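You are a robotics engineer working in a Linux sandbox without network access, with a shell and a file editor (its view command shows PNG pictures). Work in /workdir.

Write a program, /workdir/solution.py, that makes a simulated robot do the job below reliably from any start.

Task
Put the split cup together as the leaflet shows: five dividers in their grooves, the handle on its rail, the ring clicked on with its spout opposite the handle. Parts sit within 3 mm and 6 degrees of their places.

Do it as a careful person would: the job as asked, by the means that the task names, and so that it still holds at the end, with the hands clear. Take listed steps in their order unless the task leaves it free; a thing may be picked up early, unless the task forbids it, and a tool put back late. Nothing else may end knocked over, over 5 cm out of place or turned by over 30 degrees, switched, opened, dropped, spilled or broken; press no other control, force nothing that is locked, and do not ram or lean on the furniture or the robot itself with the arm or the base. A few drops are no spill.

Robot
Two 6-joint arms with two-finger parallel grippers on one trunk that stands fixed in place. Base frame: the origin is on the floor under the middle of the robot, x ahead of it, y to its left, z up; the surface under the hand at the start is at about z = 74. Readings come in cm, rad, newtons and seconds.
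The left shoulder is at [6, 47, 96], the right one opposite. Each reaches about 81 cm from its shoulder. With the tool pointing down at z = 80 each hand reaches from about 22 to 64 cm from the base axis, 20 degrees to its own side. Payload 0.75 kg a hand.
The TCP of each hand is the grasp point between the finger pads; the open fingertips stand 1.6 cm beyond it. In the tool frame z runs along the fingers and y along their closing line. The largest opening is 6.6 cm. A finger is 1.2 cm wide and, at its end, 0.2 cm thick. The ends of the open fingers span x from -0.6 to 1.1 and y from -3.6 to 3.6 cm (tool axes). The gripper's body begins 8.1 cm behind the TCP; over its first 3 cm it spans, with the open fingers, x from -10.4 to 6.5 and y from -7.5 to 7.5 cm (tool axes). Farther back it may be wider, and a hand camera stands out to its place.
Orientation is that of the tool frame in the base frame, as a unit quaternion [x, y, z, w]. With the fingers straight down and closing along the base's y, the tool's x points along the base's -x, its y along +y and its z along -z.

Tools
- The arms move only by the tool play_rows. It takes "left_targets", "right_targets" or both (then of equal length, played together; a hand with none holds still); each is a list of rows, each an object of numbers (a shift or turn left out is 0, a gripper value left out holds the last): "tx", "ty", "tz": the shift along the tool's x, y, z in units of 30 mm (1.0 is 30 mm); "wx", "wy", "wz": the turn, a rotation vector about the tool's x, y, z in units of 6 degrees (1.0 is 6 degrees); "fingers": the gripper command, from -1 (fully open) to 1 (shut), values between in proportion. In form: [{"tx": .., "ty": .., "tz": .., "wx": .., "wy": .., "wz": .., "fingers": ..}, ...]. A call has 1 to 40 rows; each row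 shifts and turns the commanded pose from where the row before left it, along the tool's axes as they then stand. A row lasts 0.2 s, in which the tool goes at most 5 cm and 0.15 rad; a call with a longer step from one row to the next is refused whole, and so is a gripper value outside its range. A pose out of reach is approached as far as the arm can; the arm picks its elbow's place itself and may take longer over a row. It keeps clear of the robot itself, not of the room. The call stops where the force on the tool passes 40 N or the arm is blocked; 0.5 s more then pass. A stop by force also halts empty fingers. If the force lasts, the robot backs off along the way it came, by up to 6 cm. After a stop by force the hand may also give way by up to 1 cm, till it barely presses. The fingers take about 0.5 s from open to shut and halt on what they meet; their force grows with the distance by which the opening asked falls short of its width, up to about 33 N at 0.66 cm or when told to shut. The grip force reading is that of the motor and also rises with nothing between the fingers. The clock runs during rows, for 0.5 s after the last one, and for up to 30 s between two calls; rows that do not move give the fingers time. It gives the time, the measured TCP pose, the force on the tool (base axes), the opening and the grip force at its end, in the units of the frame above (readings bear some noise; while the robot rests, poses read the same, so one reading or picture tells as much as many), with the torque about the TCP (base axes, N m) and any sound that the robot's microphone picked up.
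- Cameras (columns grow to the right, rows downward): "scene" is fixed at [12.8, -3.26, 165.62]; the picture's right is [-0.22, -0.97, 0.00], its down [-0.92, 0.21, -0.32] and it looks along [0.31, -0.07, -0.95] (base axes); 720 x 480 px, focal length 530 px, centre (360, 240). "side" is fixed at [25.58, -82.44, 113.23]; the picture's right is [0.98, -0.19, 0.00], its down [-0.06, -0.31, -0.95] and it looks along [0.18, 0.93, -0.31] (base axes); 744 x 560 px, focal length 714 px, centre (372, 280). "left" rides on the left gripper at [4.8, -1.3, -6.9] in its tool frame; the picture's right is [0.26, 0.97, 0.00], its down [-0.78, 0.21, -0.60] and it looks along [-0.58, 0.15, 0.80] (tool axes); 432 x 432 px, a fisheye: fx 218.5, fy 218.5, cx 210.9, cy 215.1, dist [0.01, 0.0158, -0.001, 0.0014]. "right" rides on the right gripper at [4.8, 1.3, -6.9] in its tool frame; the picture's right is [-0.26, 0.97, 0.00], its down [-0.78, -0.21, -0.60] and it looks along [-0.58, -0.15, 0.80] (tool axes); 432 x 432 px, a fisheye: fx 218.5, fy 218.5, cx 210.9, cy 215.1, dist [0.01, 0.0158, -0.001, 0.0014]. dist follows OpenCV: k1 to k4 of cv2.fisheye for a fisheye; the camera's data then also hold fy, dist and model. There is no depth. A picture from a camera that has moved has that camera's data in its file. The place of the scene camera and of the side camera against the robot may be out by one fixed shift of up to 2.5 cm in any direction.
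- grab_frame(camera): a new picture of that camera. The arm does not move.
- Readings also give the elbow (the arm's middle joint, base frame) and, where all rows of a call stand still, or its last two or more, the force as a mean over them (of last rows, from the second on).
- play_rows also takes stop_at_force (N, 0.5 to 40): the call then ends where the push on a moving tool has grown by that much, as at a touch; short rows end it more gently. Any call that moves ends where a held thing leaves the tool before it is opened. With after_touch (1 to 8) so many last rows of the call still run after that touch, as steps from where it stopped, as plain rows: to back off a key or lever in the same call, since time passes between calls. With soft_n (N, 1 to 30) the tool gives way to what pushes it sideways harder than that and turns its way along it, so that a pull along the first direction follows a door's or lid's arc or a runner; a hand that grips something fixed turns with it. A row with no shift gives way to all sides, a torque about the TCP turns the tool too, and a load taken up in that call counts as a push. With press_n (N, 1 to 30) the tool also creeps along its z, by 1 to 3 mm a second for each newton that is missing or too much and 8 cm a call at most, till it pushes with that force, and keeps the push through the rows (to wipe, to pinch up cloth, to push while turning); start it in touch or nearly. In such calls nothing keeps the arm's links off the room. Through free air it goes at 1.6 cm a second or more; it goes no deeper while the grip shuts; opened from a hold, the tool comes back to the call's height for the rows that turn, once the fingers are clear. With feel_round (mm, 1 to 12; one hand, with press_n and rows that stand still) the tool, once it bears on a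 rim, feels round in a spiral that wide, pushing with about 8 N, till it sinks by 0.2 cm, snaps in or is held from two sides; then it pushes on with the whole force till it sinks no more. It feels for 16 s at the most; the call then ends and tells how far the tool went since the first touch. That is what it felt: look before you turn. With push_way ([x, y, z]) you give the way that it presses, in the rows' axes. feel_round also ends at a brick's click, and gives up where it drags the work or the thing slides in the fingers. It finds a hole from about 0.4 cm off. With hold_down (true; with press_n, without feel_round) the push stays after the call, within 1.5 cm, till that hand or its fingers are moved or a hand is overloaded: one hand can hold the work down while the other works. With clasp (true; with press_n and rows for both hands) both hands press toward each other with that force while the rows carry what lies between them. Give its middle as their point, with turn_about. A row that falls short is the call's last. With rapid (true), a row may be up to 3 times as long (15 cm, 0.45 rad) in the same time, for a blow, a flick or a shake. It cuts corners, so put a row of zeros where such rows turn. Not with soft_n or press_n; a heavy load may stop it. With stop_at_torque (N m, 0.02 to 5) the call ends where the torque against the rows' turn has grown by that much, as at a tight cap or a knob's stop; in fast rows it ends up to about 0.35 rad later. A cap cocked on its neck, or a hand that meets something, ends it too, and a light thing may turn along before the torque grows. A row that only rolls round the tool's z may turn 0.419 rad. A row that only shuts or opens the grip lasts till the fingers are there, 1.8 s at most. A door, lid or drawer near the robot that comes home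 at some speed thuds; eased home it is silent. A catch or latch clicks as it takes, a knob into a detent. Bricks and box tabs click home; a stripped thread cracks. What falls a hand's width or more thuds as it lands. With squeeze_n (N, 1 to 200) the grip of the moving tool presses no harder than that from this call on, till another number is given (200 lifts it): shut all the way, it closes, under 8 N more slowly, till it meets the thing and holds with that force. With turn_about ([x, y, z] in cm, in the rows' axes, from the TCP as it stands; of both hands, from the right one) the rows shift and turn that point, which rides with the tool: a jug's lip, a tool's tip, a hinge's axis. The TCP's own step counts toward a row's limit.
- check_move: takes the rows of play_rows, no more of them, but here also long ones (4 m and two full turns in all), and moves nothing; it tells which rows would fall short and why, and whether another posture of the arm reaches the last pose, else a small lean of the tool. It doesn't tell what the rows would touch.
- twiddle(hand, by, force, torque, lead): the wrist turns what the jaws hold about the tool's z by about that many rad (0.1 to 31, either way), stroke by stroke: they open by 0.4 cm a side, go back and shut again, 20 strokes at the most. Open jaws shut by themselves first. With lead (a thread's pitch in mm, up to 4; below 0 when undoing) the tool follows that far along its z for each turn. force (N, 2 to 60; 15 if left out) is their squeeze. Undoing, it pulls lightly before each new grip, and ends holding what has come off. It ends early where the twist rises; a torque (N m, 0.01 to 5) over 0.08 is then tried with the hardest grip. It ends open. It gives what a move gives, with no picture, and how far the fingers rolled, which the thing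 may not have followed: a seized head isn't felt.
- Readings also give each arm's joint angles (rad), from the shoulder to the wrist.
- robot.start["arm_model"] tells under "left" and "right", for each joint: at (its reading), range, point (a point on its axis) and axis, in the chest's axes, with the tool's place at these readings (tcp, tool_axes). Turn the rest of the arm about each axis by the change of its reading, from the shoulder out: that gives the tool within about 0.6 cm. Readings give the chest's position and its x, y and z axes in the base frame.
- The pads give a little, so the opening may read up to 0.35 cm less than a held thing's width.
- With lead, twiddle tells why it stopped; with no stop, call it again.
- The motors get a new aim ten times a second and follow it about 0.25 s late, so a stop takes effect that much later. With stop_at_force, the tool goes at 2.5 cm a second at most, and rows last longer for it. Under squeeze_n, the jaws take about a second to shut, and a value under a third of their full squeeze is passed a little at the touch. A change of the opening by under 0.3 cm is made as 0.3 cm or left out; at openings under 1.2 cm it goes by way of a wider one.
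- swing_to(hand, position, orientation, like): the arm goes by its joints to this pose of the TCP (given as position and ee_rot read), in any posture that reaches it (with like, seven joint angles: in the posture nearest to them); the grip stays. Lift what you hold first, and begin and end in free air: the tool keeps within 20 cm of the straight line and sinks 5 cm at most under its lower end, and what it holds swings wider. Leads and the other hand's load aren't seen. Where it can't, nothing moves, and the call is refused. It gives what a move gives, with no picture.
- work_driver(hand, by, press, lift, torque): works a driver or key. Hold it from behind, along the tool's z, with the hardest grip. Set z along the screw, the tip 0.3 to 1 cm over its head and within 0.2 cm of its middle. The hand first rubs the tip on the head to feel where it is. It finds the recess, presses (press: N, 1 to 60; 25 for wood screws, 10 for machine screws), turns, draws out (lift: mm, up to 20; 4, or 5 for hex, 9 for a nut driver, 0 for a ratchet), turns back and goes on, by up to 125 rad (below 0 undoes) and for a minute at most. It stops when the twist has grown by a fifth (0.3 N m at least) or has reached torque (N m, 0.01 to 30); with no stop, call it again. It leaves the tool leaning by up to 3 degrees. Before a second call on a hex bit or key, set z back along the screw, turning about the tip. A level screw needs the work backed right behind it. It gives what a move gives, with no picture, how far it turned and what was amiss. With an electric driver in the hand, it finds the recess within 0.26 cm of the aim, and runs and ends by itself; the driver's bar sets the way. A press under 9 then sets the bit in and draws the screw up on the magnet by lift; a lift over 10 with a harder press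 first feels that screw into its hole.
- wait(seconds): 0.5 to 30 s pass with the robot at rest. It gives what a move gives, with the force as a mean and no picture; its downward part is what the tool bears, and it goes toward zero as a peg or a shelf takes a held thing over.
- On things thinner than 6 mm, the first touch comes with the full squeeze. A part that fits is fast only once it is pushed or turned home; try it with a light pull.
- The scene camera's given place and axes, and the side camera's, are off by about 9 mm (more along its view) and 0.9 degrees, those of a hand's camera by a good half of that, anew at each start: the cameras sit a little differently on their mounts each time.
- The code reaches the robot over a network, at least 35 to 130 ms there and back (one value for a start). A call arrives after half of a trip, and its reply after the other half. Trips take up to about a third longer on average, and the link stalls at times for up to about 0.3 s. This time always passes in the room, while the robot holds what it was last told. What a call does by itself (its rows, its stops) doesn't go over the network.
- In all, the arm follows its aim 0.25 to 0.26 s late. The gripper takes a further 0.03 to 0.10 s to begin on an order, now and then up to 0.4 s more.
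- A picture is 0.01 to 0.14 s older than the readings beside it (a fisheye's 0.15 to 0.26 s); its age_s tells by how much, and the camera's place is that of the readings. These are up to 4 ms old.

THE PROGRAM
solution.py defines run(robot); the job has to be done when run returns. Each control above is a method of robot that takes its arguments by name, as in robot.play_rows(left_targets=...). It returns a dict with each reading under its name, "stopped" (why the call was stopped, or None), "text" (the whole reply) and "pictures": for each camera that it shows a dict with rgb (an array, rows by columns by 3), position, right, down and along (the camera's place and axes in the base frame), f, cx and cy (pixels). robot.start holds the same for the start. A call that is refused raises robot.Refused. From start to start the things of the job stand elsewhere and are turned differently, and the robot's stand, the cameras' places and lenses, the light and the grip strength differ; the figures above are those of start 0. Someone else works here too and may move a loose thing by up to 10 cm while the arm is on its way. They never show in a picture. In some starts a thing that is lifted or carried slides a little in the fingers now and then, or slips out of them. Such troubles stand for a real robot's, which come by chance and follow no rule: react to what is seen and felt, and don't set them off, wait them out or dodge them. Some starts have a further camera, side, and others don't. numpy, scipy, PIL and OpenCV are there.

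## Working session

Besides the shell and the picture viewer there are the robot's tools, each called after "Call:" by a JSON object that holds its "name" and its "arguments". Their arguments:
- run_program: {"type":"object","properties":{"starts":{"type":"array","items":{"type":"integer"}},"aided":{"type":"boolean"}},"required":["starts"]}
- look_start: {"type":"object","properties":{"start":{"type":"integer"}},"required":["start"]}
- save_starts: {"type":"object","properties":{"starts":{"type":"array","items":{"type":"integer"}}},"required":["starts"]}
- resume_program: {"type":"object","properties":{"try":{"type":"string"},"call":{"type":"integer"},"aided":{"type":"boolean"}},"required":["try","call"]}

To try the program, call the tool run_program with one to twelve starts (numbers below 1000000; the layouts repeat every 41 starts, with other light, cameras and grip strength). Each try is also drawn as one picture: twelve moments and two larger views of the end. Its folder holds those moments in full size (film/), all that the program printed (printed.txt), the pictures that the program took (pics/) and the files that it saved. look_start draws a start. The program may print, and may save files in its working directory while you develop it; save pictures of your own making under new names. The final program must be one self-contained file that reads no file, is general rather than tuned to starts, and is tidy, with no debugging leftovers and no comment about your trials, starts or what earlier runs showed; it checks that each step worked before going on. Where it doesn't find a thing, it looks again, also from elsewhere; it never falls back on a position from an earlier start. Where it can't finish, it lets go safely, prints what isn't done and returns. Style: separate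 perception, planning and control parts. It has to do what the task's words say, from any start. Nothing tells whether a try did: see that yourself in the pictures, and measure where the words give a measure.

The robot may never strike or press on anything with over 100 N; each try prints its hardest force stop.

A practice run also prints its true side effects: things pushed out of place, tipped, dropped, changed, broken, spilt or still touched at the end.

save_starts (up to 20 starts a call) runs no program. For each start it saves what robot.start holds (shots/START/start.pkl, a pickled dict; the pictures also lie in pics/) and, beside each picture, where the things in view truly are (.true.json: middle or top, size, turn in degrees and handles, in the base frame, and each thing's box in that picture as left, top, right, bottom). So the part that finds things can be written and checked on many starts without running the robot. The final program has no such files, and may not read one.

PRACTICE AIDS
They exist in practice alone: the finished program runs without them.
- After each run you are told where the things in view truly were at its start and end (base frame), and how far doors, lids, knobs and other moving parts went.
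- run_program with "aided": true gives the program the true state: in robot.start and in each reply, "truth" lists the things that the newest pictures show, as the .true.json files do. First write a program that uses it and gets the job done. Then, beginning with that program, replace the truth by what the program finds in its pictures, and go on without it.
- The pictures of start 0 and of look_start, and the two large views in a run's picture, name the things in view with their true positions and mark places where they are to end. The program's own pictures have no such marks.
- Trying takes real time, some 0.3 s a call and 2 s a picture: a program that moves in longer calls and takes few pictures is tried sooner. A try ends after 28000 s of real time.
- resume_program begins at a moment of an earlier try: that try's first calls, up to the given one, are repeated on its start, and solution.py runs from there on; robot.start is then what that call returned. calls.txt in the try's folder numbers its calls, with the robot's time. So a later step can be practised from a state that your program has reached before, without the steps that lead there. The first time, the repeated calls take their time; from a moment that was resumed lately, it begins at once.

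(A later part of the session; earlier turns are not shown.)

Call:
{"name": "run_program", "arguments": {"starts": [0], "aided": true}}

```text
start 0: the program ran to its end; ended at 54 s after 72 calls; force stops 0; side effects: none; picture: runs/003_start0/film.png
truly, at the start (base frame, cm): split cup middle [35.2, -11.7, 78.2], turned -19.0 degrees; blue divider middle [38.4, 7.7, 78.5], turned -112.0 degrees; yellow divider middle [46.3, 4.4, 78.5], turned -112.0 degrees; yellow divider middle [30.8, 10.8, 78.5], turned -112.0 degrees; red divider middle [34.5, 9.3, 78.5], turned -112.0 degrees; red divider middle [42.3, 6.1, 78.5], turned -112.0 degrees; cup handle middle [47.2, -7.8, 76.9], turned 14.0 degrees; spout ring middle [42.1, -28.7, 75.3], turned 179.0 degrees; divider rack middle [38.5, 7.7, 75.1], turned -112.0 degrees; split cup leaflet middle [70.7, -7.2, 87.3], turned -70.0 degrees
truly, at the end (base frame, cm): split cup middle [35.2, -11.7, 78.2], turned -19.0 degrees; blue divider middle [38.4, 7.7, 78.5], turned -112.0 degrees; yellow divider middle [46.3, 4.4, 78.5], turned -112.0 degrees; yellow divider middle [30.8, 10.8, 78.5], turned -112.0 degrees; red divider middle [34.5, 9.3, 78.5], turned -112.0 degrees; red divider middle [42.3, 6.1, 78.5], turned -112.0 degrees; cup handle middle [47.2, -7.8, 76.9], turned 14.0 degrees; spout ring middle [42.1, -28.7, 75.3], turned 179.0 degrees; divider rack middle [38.5, 7.7, 75.1], turned -112.0 degrees; split cup leaflet middle [70.7, -7.2, 87.3], turned -70.0 degrees
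.011] [6.2, 5.3, 3.8] 6.6 None []
z+1mm 37.0 [38.24, -16.75, 108.65] [-0.003, 1.0, -0.009, -0.011] [5.4, 5.7, 3.3] 6.6 None []
z-1mm 37.7 [38.24, -16.76, 108.65] [-0.003, 1.0, -0.009, -0.011] [4.8, 4.5, 2.2] 6.6 None []
z-1mm 38.5 [38.11, -16.85, 108.68] [-0.002, 1.0, -0.011, -0.014] [-0.3, -0.2, -2.0] 6.6 None []
z-1mm 39.2 [38.11, -16.85, 108.7] [-0.002, 1.0, -0.012, -0.013] [-0.4, -0.1, -2.1] 6.6 None []
z-1mm 39.9 [38.12, -16.9, 108.92] [-0.002, 1.0, -0.01, -0.013] [-0.9, -1.0, -2.8] 6.6 None []
z-1mm 40.7 [38.12, -16.9, 108.94] [-0.002, 1.0, -0.01, -0.013] [0.3, 0.1, -2.7] 6.6 None []
z-1mm 41.4 [38.1, -16.92, 109.28] [-0.002, 1.0, -0.01, -0.011] [-2.2, -1.6, -3.2] 6.6 None []
z-1mm 42.2 [38.09, -16.93, 109.3] [-0.003, 1.0, -0.01, -0.012] [-0.5, -0.4, -3.0] 6.6 None []
z-1mm 42.9 [38.09, -16.93, 109.31] [-0.003, 1.0, -0.01, -0.011] [-0.4, 0.2, -2.1] 6.6 None []
wz+.5 43.7 [38.05, -16.97, 109.44] [-0.003, 1.0, -0.01, -0.012] [-1.3, -2.4, -3.5] 6.6 None []
wz+.5 44.4 [38.04, -16.97, 109.56] [0.003, 1.0, -0.009, -0.011] [0.1, 0.0, -0.8] 6.6 None []
wz+.5 45.2 [38.05, -16.97, 109.57] [0.005, 1.0, -0.01, -0.011] [0.8, 0.7, -0.7] 6.6 None []
wz+.5 45.9 [38.05, -16.97, 109.58] [0.011, 1.0, -0.009, -0.011] [-1.9, -1.5, -1.3] 6.6 None []
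wz+.5 46.7 [38.08, -16.94, 109.58] [0.016, 1.0, -0.009, -0.011] [0.3, 0.3, 0.5] 6.6 None []
wz+.5 47.4 [38.13, -16.9, 109.53] [0.021, 1.0, -0.008, -0.01] [3.9, 4.9, 2.8] 6.6 None []
wz-.5 48.2 [38.14, -16.89, 109.53] [0.021, 1.0, -0.008, -0.01] [2.5, 2.3, 2.1] 6.6 None []
wz-.5 48.9 [38.16, -16.88, 109.53] [0.019, 1.0, -0.007, -0.009] [5.2, 5.1, 3.0] 6.6 None []
wz-.5 49.7 [38.15, -16.96, 109.55] [0.012, 1.0, -0.01, -0.01] [2.3, 2.6, 0.7] 6.6 None []
wz-.5 50.4 [38.15, -16.96, 109.56] [0.01, 1.0, -0.009, -0.01] [2.1, 2.5, 1.6] 6.6 None []
wz-.5 51.2 [38.15, -16.96, 109.56] [0.004, 1.0, -0.009, -0.01] [2.6, 2.3, 0.7] 6.6 None []
wz-.5 51.9 [38.15, -16.96, 109.57] [0.001, 1.0, -0.009, -0.009] [0.4, 0.0, -0.1] 6.6 None []
['stopped', 'text', 'taken', 'truth', 'pictures'] taken 0.41329383850097656
wait 53.5 [38.15, -16.96, 109.58] [0.0, 1.0, -0.009, -0.009] [0.0, 0.7, -0.1] 6.6 None []
right hand would fall short: row 1 (row 1: joint 5 at its end (1 is at the shoulder); short by 22.3 cm and 0.0 rad; no clear posture reaches the last pose from here) ['stopped', 'text', 'right hand would fall short', 'truth', 'pictures']
every row is in reach ['stopped', 'text', 'every row is in reach', 'truth', 'pictures']
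cpu 0.048722067000000036
```

```bash
cd /workdir; ls -R runs/003_start0 | head -40; cut -c1-400 runs/003_start0/printed.txt; head -5 runs/003_start0/calls.txt
```

```text
runs/003_start0:
calls.txt
film
film.png
pics
printed.txt
solution.py

runs/003_start0/film:
00_0s.png
01_6s.png
02_11s.png
03_17s.png
04_22s.png
05_27s.png
06_32s.png
07_38s.png
08_43s.png
09_48s.png
10_54s.png
11_54s.png

runs/003_start0/pics:
000_left.json
000_left.png
000_right.json
000_right.png
000_scene.json
000_scene.png
000_side.json
000_side.png
078_right.json
078_right.png
/workdir/runs/003_start0 2 ['Refused', 'start']
[{'name': 'split cup', 'centre': [35.2, -11.7, 78.2], 'size': [11.5, 10.2, 8.5], 'yaw': -19.0, 'tilt': 0, 'foot_top_z': [74.0, 82.5]}, {'name': 'blue divider', 'centre': [38.4, 7.7, 78.5], 'size': [9.5, 0.2, 7.9], 'yaw': -112.0, 'tilt': 2, 'foot_top_z': [74.6, 82.5]}, {'name': 'yellow divider', 'centre': [46.3, 4.4, 78.5], 'size': [8.8, 0.2, 7.9], 'yaw': -112.0, 'tilt': 2, 'foot_top_z': [74.6, 82.
zero 0.8 [37.87, -17.28, 97.88] [-0.003, 1.0, -0.008, -0.01] [-1.4, -1.1, -1.1] 6.6 None []
t: 0.8
left_position: [33.52, 11.28, 104.64]
left_ee_rot: [0.003, 1.0, 0.008, -0.006]
left_ft_force: [1.8, -2.5, 2.4]
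left_mean force: [1.69, -2.17, 1.34]
left_wrist_torque: [0.07, 0.03, 0.01]
left_finger_gap: 6.6
left_grasp_force: 0.1
left_joint angles: [0.915, 0.339, 0.0, 1.155, 0.0, 1.669, 0.909]
left_elbow: [15.48, 34.6, 122.28]
right_position: [37.87, -17.28, 97.88]
right_ee_rot: [-0.003, 1.0, -0.008, -0.01]
right_ft_force: [-1.4, -1.1, -1.1]
right_mean force: [-1.53, -1.24, -0.81]
right_wrist_torque: [-0.02, -0.02, -0.06]
right_finger_gap: 6.6
right_grasp_force: 0.1
right_joint angles: [0.75, 0.298, 0.0, 1.443, 0.002, 1.426, 0.744]
right_elbow: [16.61, -37.09, 122.9]
right joints allow a turn about the tool's z of: [2.269, -3.665]
chest position: [-0.0, -0.01, 95.99]
chest axes: [[1.0, 0.0, 0.0], [0.0, 1.0, 0.0], [0.0, 0.0, 1.0]]
['stopped', 'text', 't', 'left_position', 'left_ee_rot', 'left_ft_force', 'left_mean force', 'left_wrist_torque', 'left_finger_gap', 'left_grasp_force', 'left_joint angles', 'left_elbow', 'right_position', 'right_ee_rot', 'right_ft_force', 'right_mean force', 'right_wrist_torque', 'right_finger_gap', 'right_grasp_force', 'right_joint angles', 'right_elbow', "right joints allow a turn about the too
0.195542573928833
zero 1.5 [37.87, -17.27, 97.88] [-0.003, 1.0, -0.008, -0.01] [-1.4, -1.3, -0.9] 6.6 None []
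zero 2.3 [37.88, -17.27, 97.88] [-0.003, 1.0, -0.008, -0.01] [-1.2, -1.1, -1.4] 6.6 None []
zero 3.0 [37.88, -17.27, 97.89] [-0.003, 1.0, -0.007, -0.01] [-2.4, -1.7, -1.0] 6.6 None []
up3 4.0 [37.86, -17.28, 100.05] [-0.003, 1.0, -0.012, -0.014] [0.0, -0.3, -1.7] 6.6 None []
up3 4.9 [37.94, -17.22, 102.97] [-0.003, 1.0, -0.013, -0.015] [0.3, 0.0, -1.5] 6.6 None []
up3 5.9 [37.96, -17.2, 106.51] [-0.003, 1.0, -0.008, -0.011] [-1.5, -1.7, -2.1] 6.6 None []
up3 6.8 [38.07, -17.11, 110.0] [-0.003, 1.0, -0.005, -0.007] [-5.1, -5.1, -3.3] 6.6 None []
x+1mm 7.6 [38.06, -17.12, 110.04] [-0.003, 1.0, -0.005, -0.007] [-1.4, -1.1, -1.6] 6.6 None []
x+1mm 8.3 [38.06, -17.12, 110.04] [-0.003, 1.0, -0.005, -0.007] [-1.2, -1.4, -1.2] 6.6 None []
x+1mm 9.1 [38.09, -17.08, 109.98] [-0.003, 1.0, -0.005, -0.007] [2.7, 2.6, 2.5] 6.6 None []
x+1mm 9.8 [37.99, -17.06, 109.79] [-0.003, 1.0, -0.007, -0.009] [4.1, 4.1, 3.5] 6.6 None []
x+1mm 10.6 [37.93, -17.01, 109.56] [-0.003, 1.0, -0.008, -0.011] [5.8, 4.1, 3.2] 6.6 None []
x+1mm 11.3 [37.85, -17.11, 109.34] [-0.003, 1.0, -0.01, -0.011] [6.6, 5.7, 3.6] 6.6 None []
x+1mm 12.2 [37.78, -17.13, 109.37] [-0.003, 1.0, -0.01, -0.011] [6.1, 5.2, 2.5] 6.6 None []
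x+1mm 13.0 [37.72, -17.08, 109.38] [-0.003, 1.0, -0.01, -0.011] [6.2, 5.2, 3.0] 6.6 None []
x-1mm 13.7 [37.71, -17.08, 109.39] [-0.003, 1.0, -0.01, -0.011] [4.3, 2.5, 1.1] 6.6 None []
x-1mm 14.5 [37.71, -17.08, 109.4] [-0.003, 1.0, -0.01, -0.011] [2.5, 1.7, -0.7] 6.6 None []
x-1mm 15.2 [37.68, -17.1, 109.41] [-0.003, 1.0, -0.01, -0.012] [-0.2, 0.2, -1.3] 6.6 None []
x-1mm 16.0 [37.67, -17.12, 109.54] [-0.003, 1.0, -0.009, -0.011] [-2.4, -1.7, -3.3] 6.6 None []
x-1mm 16.7 [37.67, -17.11, 109.56] [-0.003, 1.0, -0.009, -0.011] [-3.4, -2.6, -3.0] 6.6 None []
x-1mm 17.5 [37.77, -17.06, 109.88] [-0.003, 1.0, -0.006, -0.008] [-4.5, -3.1, -3.3] 6.6 None []
x-1mm 18.2 [37.75, -17.04, 109.97] [-0.003, 1.0, -0.005, -0.007] [-5.1, -4.5, -3.8] 6.6 None []
x-1mm 19.0 [37.91, -16.99, 109.98] [-0.003, 1.0, -0.005, -0.007] [-4.6, -3.6, -4.2] 6.6 None []
y+1mm 19.7 [37.92, -16.99, 109.99] [-0.003, 1.0, -0.005, -0.007] [-4.3, -4.6, -3.1] 6.6 None []
y+1mm 20.5 [37.94, -16.97, 110.01] [-0.003, 1.0, -0.005, -0.007] [-5.2, -4.6, -3.4] 6.6 None []
y+1mm 21.2 [38.05, -16.86, 109.96] [-0.003, 1.0, -0.005, -0.007] [-4.7, -5.0, -3.2] 6.6 None []
y+1mm 22.0 [38.1, -16.81, 110.01] [-0.003, 1.0, -0.005, -0.007] [-5.6, -5.2, -4.2] 6.6 None []
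y+1mm 22.7 [38.1, -16.78, 110.03] [-0.003, 1.0, -0.004, -0.007] [-3.2, -3.7, -2.1] 6.6 None []
y+1mm 23.5 [38.02, -16.7, 109.97] [-0.003, 1.0, -0.005, -0.007] [-5.4, -4.4, -3.6] 6.6 None []
y+1mm 24.2 [37.96, -16.57, 110.01] [-0.003, 1.0, -0.005, -0.007] [-4.4, -4.9, -2.4] 6.6 None []
y+1mm 25.0 [37.96, -16.56, 110.02] [-0.003, 1.0, -0.004, -0.007] [-4.9, -5.0, -3.9] 6.6 None []
y-1mm 25.7 [37.99, -16.52, 109.95] [-0.003, 1.0, -0.005, -0.007] [-3.9, -5.1, -3.9] 6.6 None []
y-1mm 26.5 [38.0, -16.51, 109.96] [-0.003, 1.0, -0.005, -0.007] [-1.6, -1.3, 0.8] 6.6 None []
y-1mm 27.2 [38.02, -16.48, 109.86] [-0.002, 1.0, -0.004, -0.006] [2.4, 1.7, 2.8] 6.6 None []
y-1mm 27.9 [38.01, -16.48, 109.84] [-0.002, 1.0, -0.004, -0.006] [2.6, 3.1, 2.5] 6.6 None []
y-1mm 28.7 [38.06, -16.6, 109.74] [-0.003, 1.0, -0.006, -0.008] [3.1, 4.4, 2.5] 6.6 None []
y-1mm 29.5 [38.05, -16.69, 109.55] [-0.003, 1.0, -0.008, -0.01] [4.0, 4.2, 4.0] 6.6 None []
y-1mm 30.2 [38.12, -16.76, 109.51] [-0.003, 1.0, -0.008, -0.01] [4.6, 4.4, 3.2] 6.6 None []
y-1mm 31.0 [38.13, -16.8, 109.49] [-0.003, 1.0, -0.008, -0.01] [5.5, 5.5, 2.2] 6.6 None []
z+1mm 31.7 [38.13, -16.81, 109.49] [-0.003, 1.0, -0.008, -0.01] [5.5, 5.2, 2.1] 6.6 None []
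z+1mm 32.5 [38.14, -16.78, 109.43] [-0.003, 1.0, -0.008, -0.01] [4.9, 4.8, 2.5] 6.6 None []
z+1mm 33.2 [38.17, -16.78, 109.25] [-0.003, 1.0, -0.009, -0.01] [5.5, 6.4, 2.2] 6.6 None []
z+1mm 34.0 [38.2, -16.77, 109.02] [-0.003, 1.0, -0.009, -0.01] [5.0, 6.1, 4.1] 6.6 None []
z+1mm 34.7 [38.23, -16.75, 108.9] [-0.003, 1.0, -0.009, -0.01] [4.9, 5.6, 3.6] 6.6 None []
z+1mm 35.5 [38.22, -16.76, 108.82] [-0.003, 1.0, -0.009, -0.011] [6.1, 4.6, 3.5] 6.6 None []
z+1mm 36.2 [38.23, -16.74, 108.72] [-0.003, 1.0, -0.009, -0.011] [6.2, 5.3, 3.8] 6.6 None []
z+1mm 37.0 [38.24, -16.75, 108.65] [-0.003, 1.0, -0.009, -0.011] [5.4, 5.7, 3.3] 6.6 None []
z-1mm 37.7 [38.24, -16.76, 108.65] [-0.003, 1.0, -0.009, -0.011] [4.8, 4.5, 2.2] 6.6 None []
z-1mm 38.5 [38.11, -16.85, 108.68] [-0.002, 1.0, -0.011, -0.014] [-0.3, -0.2, -2.0] 6.6 None []
z-1mm 39.2 [38.11, -16.85, 108.7] [-0.002, 1.0, -0.012, -0.013] [-0.4, -0.1, -2.1] 6.6 None []
z-1mm 39.9 [38.12, -16.9, 108.92] [-0.002, 1.0, -0.01, -0.013] [-0.9, -1.0, -2.8] 6.6 None []
z-1mm 40.7 [38.12, -16.9, 108.94] [-0.002, 1.0, -0.01, -0.013] [0.3, 0.1, -2.7] 6.6 None []
z-1mm 41.4 [38.1, -16.92, 109.28] [-0.002, 1.0, -0.01, -0.011] [-2.2, -1.6, -3.2] 6.6 None []
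z-1mm 42.2 [38.09, -16.93, 109.3] [-0.003, 1.0, -0.01, -0.012] [-0.5, -0.4, -3.0] 6.6 None []
z-1mm 42.9 [38.09, -16.93, 109.31] [-0.003, 1.0, -0.01, -0.011] [-0.4, 0.2, -2.1] 6.6 None []
wz+.5 43.7 [38.05, -16.97, 109.44] [-0.003, 1.0, -0.01, -0.012] [-1.3, -2.4, -3.5] 6.6 None []
wz+.5 44.4 [38.04, -16.97, 109.56] [0.003, 1.0, -0.009, -0.011] [0.1, 0.0, -0.8] 6.6 None []
wz+.5 45.2 [38.05, -16.97, 109.57] [0.005, 1.0, -0.01, -0.011] [0.8, 0.7, -0.7] 6.6 None []
wz+.5 45.9 [38.05, -16.97, 109.58] [0.011, 1.0, -0.009, -0.011] [-1.9, -1.5, -1.3] 6.6 None []
wz+.5 46.7 [38.08, -16.94, 109.58] [0.016, 1.0, -0.009, -0.011] [0.3, 0.3, 0.5] 6.6 None []
wz+.5 47.4 [38.13, -16.9, 109.53] [0.021, 1.0, -0.008, -0.01] [3.9, 4.9, 2.8] 6.6 None []
wz-.5 48.2 [38.14, -16.89, 109.53] [0.021, 1.0, -0.008, -0.01] [2.5, 2.3, 2.1] 6.6 None []
wz-.5 48.9 [38.16, -16.88, 109.53] [0.019, 1.0, -0.007, -0.009] [5.2, 5.1, 3.0] 6.6 None []
wz-.5 49.7 [38.15, -16.96, 109.55] [0.012, 1.0, -0.01, -0.01] [2.3, 2.6, 0.7] 6.6 None []
wz-.5 50.4 [38.15, -16.96, 109.56] [0.01, 1.0, -0.009, -0.01] [2.1, 2.5, 1.6] 6.6 None []
wz-.5 51.2 [38.15, -16.96, 109.56] [0.004, 1.0, -0.009, -0.01] [2.6, 2.3, 0.7] 6.6 None []
wz-.5 51.9 [38.15, -16.96, 109.57] [0.001, 1.0, -0.009, -0.009] [0.4, 0.0, -0.1] 6.6 None []
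['stopped', 'text', 'taken', 'truth', 'pictures'] taken 0.41329383850097656
wait 53.5 [38.15, -16.96, 109.58] [0.0, 1.0, -0.009, -0.009] [0.0, 0.7, -0.1] 6.6 None []
right hand would fall short: row 1 (row 1: joint 5 at its end (1 is at the shoulder); short by 22.3 cm and 0.0 rad; no clear posture reaches the last pose from here) ['stopped', 'text', 'right hand would fall short', 'truth', 'pictures']
every row is in reach ['stopped', 'text', 'every row is in reach', 'truth', 'pictures']
cpu 0.048722067000000036
1 0.8 s play_rows
2 1.5 s play_rows
3 2.3 s play_rows
4 3.0 s play_rows
5 4.0 s play_rows
```

```bash
cd /workdir; cat > dev/lib0.py <<'E'
import numpy as np, pickle
from scipy.spatial.transform import Rotation as Rot
def T(R,p):
    M=np.eye(4); M[:3,:3]=R; M[:3,3]=p; return M
def rz(a): return Rot.from_euler('z',a,degrees=True).as_matrix()
def ry(a): return Rot.from_euler('y',a,degrees=True).as_matrix()
def rx(a): return Rot.from_euler('x',a,degrees=True).as_matrix()
DOWN=np.diag([-1.,1,-1])
def down(yaw,pitch=0,roll=0): return rz(yaw)@DOWN@ry(pitch)@rx(roll)
class Arm:
    def __init__(s,robot,h):
        s.robot=robot; s.h=h; s.r=robot.start; s.cmd=s.pose(); s.log=[]
    def pose(s):
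        return T(Rot.from_quat(s.r[s.h+'_ee_rot']).as_matrix(),s.r[s.h+'_position'])
    def rows(s,A,B,step=2.0,turn=0.12):
        d=B[:3,3]-A[:3,3]; w=Rot.from_matrix(A[:3,:3].T@B[:3,:3]).as_rotvec()
        n=int(max(1,np.ceil(np.linalg.norm(d)/step),np.ceil(np.linalg.norm(w)/turn)))
        out=[]
        for i in range(n):
            R=A[:3,:3]@Rot.from_rotvec(w*i/n).as_matrix()
            t=R.T@d/n/3; ww=np.degrees(w/n)/6
            out.append(dict(tx=t[0],ty=t[1],tz=t[2],wx=ww[0],wy=ww[1],wz=ww[2]))
        return [{k:float(v) for k,v in r.items()} for r in out]
    def play(s,rows,**kw):
        for i in range(0,len(rows),40):
            s.r=s.robot.play_rows(**{s.h+'_targets':rows[i:i+40]},**kw)
            if s.r['stopped']: print('STOP',s.r['stopped']); break
        return s.r
    def go(s,B,**kw):
        rows=s.rows(s.cmd,B,**{k:kw.pop(k) for k in ('step','turn') if k in kw})
        r=s.play(rows,**kw); s.cmd=B.copy()
        return r
    def ok(s,B):
        r=s.robot.check_move(**{s.h+'_targets':s.rows(s.cmd,B,step=8,turn=0.4)})
        if 'every row' not in r['text']: print(r['text']); return False
        return True
    def fingers(s,f,**kw): return s.play([{'fingers':f}],**kw)
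    def snap(s,tag,cam=None):
        s.r=s.robot.wait(seconds=0.5)
        g=s.robot.grab_frame(camera=cam or s.h)
        p=g['pictures'][cam or s.h]
        s.log.append(dict(tag=tag,pic=p,pose=s.pose(),cmd=s.cmd.copy(),r={k:v for k,v in s.r.items() if k not in('pictures','text')},truth=g.get('truth')))
        return p
E
cat > solution.py <<'E'
import sys; sys.path.insert(0,'/workdir/dev')
from lib0 import *
def run(robot):
    R=Arm(robot,'right'); L=Arm(robot,'left')
    L.go(T(down(0),[28,38,105]))
    cup=np.array([35.1-0.55,-11.5,0]); 
    cup=np.array([35.2-0.65*np.cos(np.radians(-19)),-11.7-0.65*np.sin(np.radians(-19)),0])
    for yaw in (-19,26,71,116,161,116,71,26,-19,-64,-109):
        for z,dx in ((91,0),(85,-1.5)):
            B=T(down(yaw),cup+[0,0,z]+rz(yaw)@[dx+2,-1,0])
            if R.ok(B):
                R.go(B); R.snap(f'cup{yaw}_{z}'); print(yaw,z,R.pose()[:3,3]-B[:3,3])
    R.go(T(down(0),[35,-15,95]))
    h=np.array([47.2,-7.8,0])
    for yaw in (14,59,104,-31,-76):
        for z,dx in ((86,0),(84.5,3)):
            B=T(down(yaw),h+[0,0,z]+rz(yaw)@[dx,-1,0])
            if R.ok(B):
                R.go(B); R.snap(f'handle{yaw}_{z}')
    R.go(T(down(0),[40,-25,92]))
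    h=np.array([41.2,-28.7,0])
    for yaw in (0,45,90,135,45,-45,-90):
        for z,dx in ((86,0),(80.5,0)):
            B=T(down(yaw),h+[0,0,z]+rz(yaw)@[dx,-1,0])
            if R.ok(B):
                R.go(B); R.snap(f'ring{yaw}_{z}')
    R.go(T(down(0),[35,-25,100]))
    R.fingers(1); R.snap('shut'); R.fingers(0); R.snap('half'); R.fingers(-1)
    R.snap('scene','scene'); R.snap('side','side')
    pickle.dump(R.log,open('log.pkl','wb'))
E
```

```text
(no output)
```

Call:
{"name": "run_program", "arguments": {"starts": [0], "aided": true}}

```text
start 0: the program ran to its end; ended at 151 s after 199 calls; force stops 0; side effects: none; picture: runs/004_start0/film.png
truly, at the start (base frame, cm): split cup middle [35.2, -11.7, 78.2], turned -19.0 degrees; blue divider middle [38.4, 7.7, 78.5], turned -112.0 degrees; yellow divider middle [46.3, 4.4, 78.5], turned -112.0 degrees; yellow divider middle [30.8, 10.8, 78.5], turned -112.0 degrees; red divider middle [34.5, 9.3, 78.5], turned -112.0 degrees; red divider middle [42.3, 6.1, 78.5], turned -112.0 degrees; cup handle middle [47.2, -7.8, 76.9], turned 14.0 degrees; spout ring middle [42.1, -28.7, 75.3], turned 179.0 degrees; divider rack middle [38.5, 7.7, 75.1], turned -112.0 degrees; split cup leaflet middle [70.7, -7.2, 87.3], turned -70.0 degrees
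truly, at the end (base frame, cm): split cup middle [35.2, -11.7, 78.2], turned -19.0 degrees; blue divider middle [38.4, 7.7, 78.5], turned -112.0 degrees; yellow divider middle [46.3, 4.4, 78.5], turned -112.0 degrees; yellow divider middle [30.8, 10.8, 78.5], turned -112.0 degrees; red divider middle [34.5, 9.3, 78.5], turned -112.0 degrees; red divider middle [42.3, 6.1, 78.5], turned -112.0 degrees; cup handle middle [47.2, -7.8, 76.9], turned 14.0 degrees; spout ring middle [42.1, -28.7, 75.3], turned 179.0 degrees; red painting middle [32.6, 55.0, 74.8], turned -96.0 degrees; purple painting middle [45.6, 55.0, 74.8], turned -82.0 degrees; divider rack middle [38.5, 7.7, 75.1], turned -112.0 degrees; split cup leaflet middle [70.7, -7.2, 87.3], turned -70.0 degrees
-19 91 [-0.00088192 -0.10496442  0.47      ]
-19 85 [0.20739594 0.06668335 0.52      ]
26 91 [-0.27137217  0.01043245 -0.33      ]
26 85 [ 0.3568189  -0.04201083  0.51      ]
71 91 [-0.04206781 -0.2870883  -0.4       ]
71 85 [0.02628442 0.22118957 0.58      ]
116 91 [-0.15746468 -0.41757854 -0.92      ]
116 85 [0.0949786  0.29061253 0.7       ]
161 91 [ 0.05005607 -0.19827418 -0.78      ]
161 85 [-0.05822179  0.45007805  0.52      ]
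116 91 [-0.01746468 -0.38757854 -0.81      ]
116 85 [0.1049786  0.22061253 0.64      ]
71 91 [-0.18206781 -0.1270883  -0.79      ]
71 85 [0.09628442 0.27118957 0.62      ]
26 91 [-0.21137217 -0.08956755 -0.83      ]
26 85 [0.4068189  0.15798917 0.73      ]
-19 91 [-0.27088192 -0.12496442 -0.61      ]
-19 85 [0.08739594 0.03668335 0.67      ]
-64 91 [-0.30336117 -0.16566006 -0.61      ]
-64 85 [0.28419555 0.03614887 0.86      ]
-109 91 [-0.02875804 -0.4561503  -0.62      ]
-109 85 [ 0.29288973 -0.14442817  0.67      ]
```

```bash
cd /workdir; cat > dev/sheet.py <<'E'
import sys,pickle,numpy as np,cv2
def sheet(ims,cols,out,labels=None):
    h=max(i.shape[0] for i in ims); w=max(i.shape[1] for i in ims)
    rows=(len(ims)+cols-1)//cols
    S=np.zeros((rows*h,cols*w,3),np.uint8)
    for k,i in enumerate(ims):
        i=np.ascontiguousarray(i).copy()
        if labels: cv2.putText(i,str(labels[k]),(4,16),0,0.55,(255,255,0),1,cv2.LINE_AA)
        S[k//cols*h:k//cols*h+i.shape[0],k%cols*w:k%cols*w+i.shape[1]]=i
    cv2.imwrite(out,S[...,::-1])
if __name__=='__main__':
    L=pickle.load(open(sys.argv[1],'rb')); idx=eval(sys.argv[2]); cols=int(sys.argv[3]); k=float(sys.argv[4])
    box=eval(sys.argv[6]) if len(sys.argv)>6 else None
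    ims=[]
    for i in idx:
        im=L[i]['pic']['rgb']
        if box: im=im[box[1]:box[3],box[0]:box[2]]
        ims.append(cv2.resize(im,None,fx=k,fy=k,interpolation=cv2.INTER_CUBIC))
    sheet(ims,cols,sys.argv[5],[f"{i} {L[i]['tag']}" for i in idx])
E
python3 -c "
import pickle
L=pickle.load(open('runs/004_start0/log.pkl','rb')); print([(i,l['tag']) for i,l in enumerate(L)])"
python3 dev/sheet.py runs/004_start0/log.pkl "[0,1,2,3,4,5,6,7,8,9,20,21]" 4 1 view/a.png
```

```text
[(0, 'cup-19_91'), (1, 'cup-19_85'), (2, 'cup26_91'), (3, 'cup26_85'), (4, 'cup71_91'), (5, 'cup71_85'), (6, 'cup116_91'), (7, 'cup116_85'), (8, 'cup161_91'), (9, 'cup161_85'), (10, 'cup116_91'), (11, 'cup116_85'), (12, 'cup71_91'), (13, 'cup71_85'), (14, 'cup26_91'), (15, 'cup26_85'), (16, 'cup-19_91'), (17, 'cup-19_85'), (18, 'cup-64_91'), (19, 'cup-64_85'), (20, 'cup-109_91'), (21, 'cup-109_85'), (22, 'handle14_86'), (23, 'handle14_84.5'), (24, 'handle59_86'), (25, 'handle59_84.5'), (26, 'handle104_86'), (27, 'handle104_84.5'), (28, 'handle-31_86'), (29, 'handle-31_84.5'), (30, 'handle-76_86'), (31, 'handle-76_84.5'), (32, 'ring0_86'), (33, 'ring0_80.5'), (34, 'ring45_86'), (35, 'ring45_80.5'), (36, 'ring90_86'), (37, 'ring90_80.5'), (38, 'ring135_86'), (39, 'ring135_80.5'), (40, 'ring45_86'), (41, 'ring45_80.5'), (42, 'ring-45_86'), (43, 'ring-45_80.5'), (44, 'ring-90_86'), (45, 'ring-90_80.5'), (46, 'shut'), (47, 'half'), (48, 'scene'), (49, 'side')]
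```

View /workdir/view/a.png

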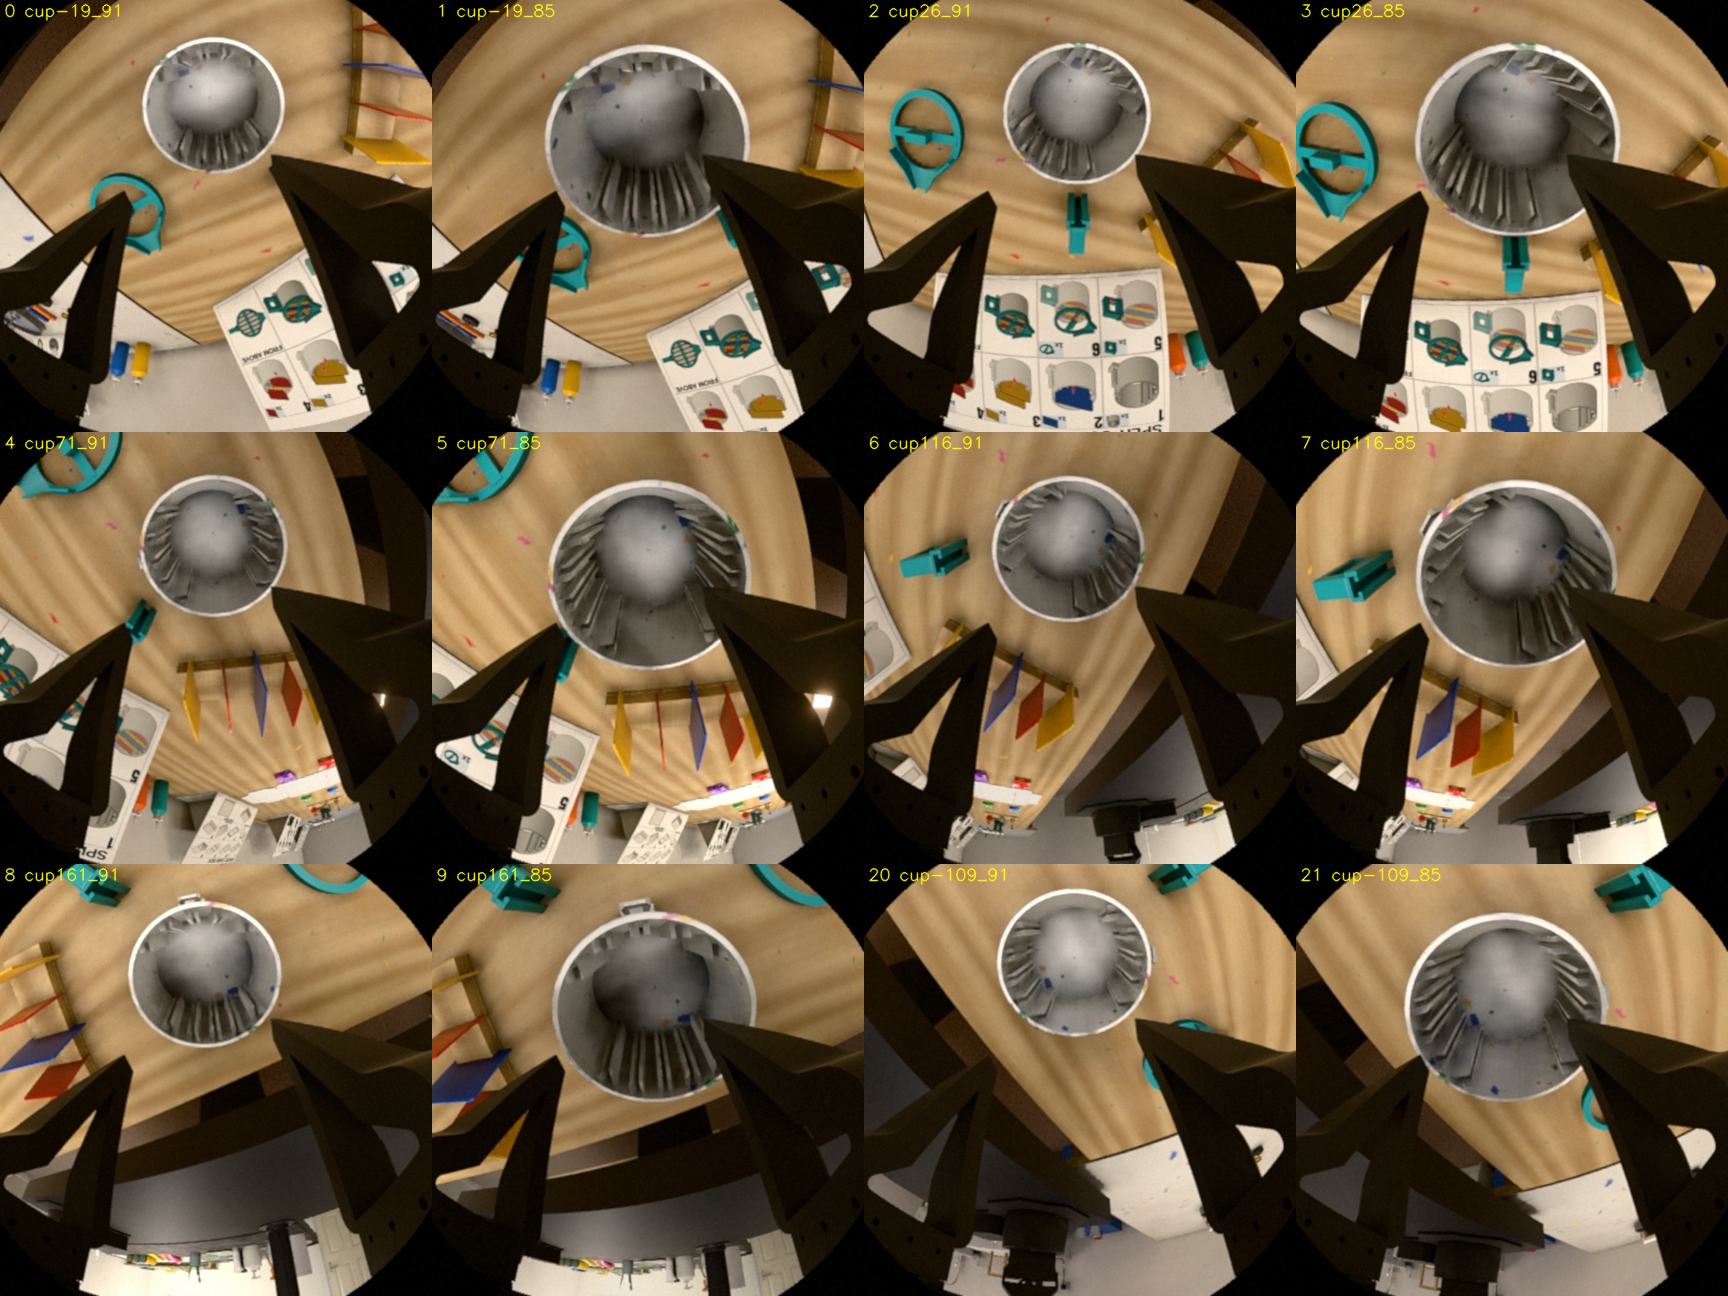

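```bash
cd /workdir; python3 dev/sheet.py runs/004_start0/log.pkl "[1,3,5,9]" 2 3.8 view/a.png "(100,25,330,245)"; python3 dev/sheet.py runs/004_start0/log.pkl "[22,23,24,25,26,27,28,29,30,31,46,47]" 4 1 view/b.png; python3 dev/sheet.py runs/004_start0/log.pkl "[32,33,35,37,39,45]" 3 2 view/c.png "(70,10,350,260)"
```

```text
(no output)
```

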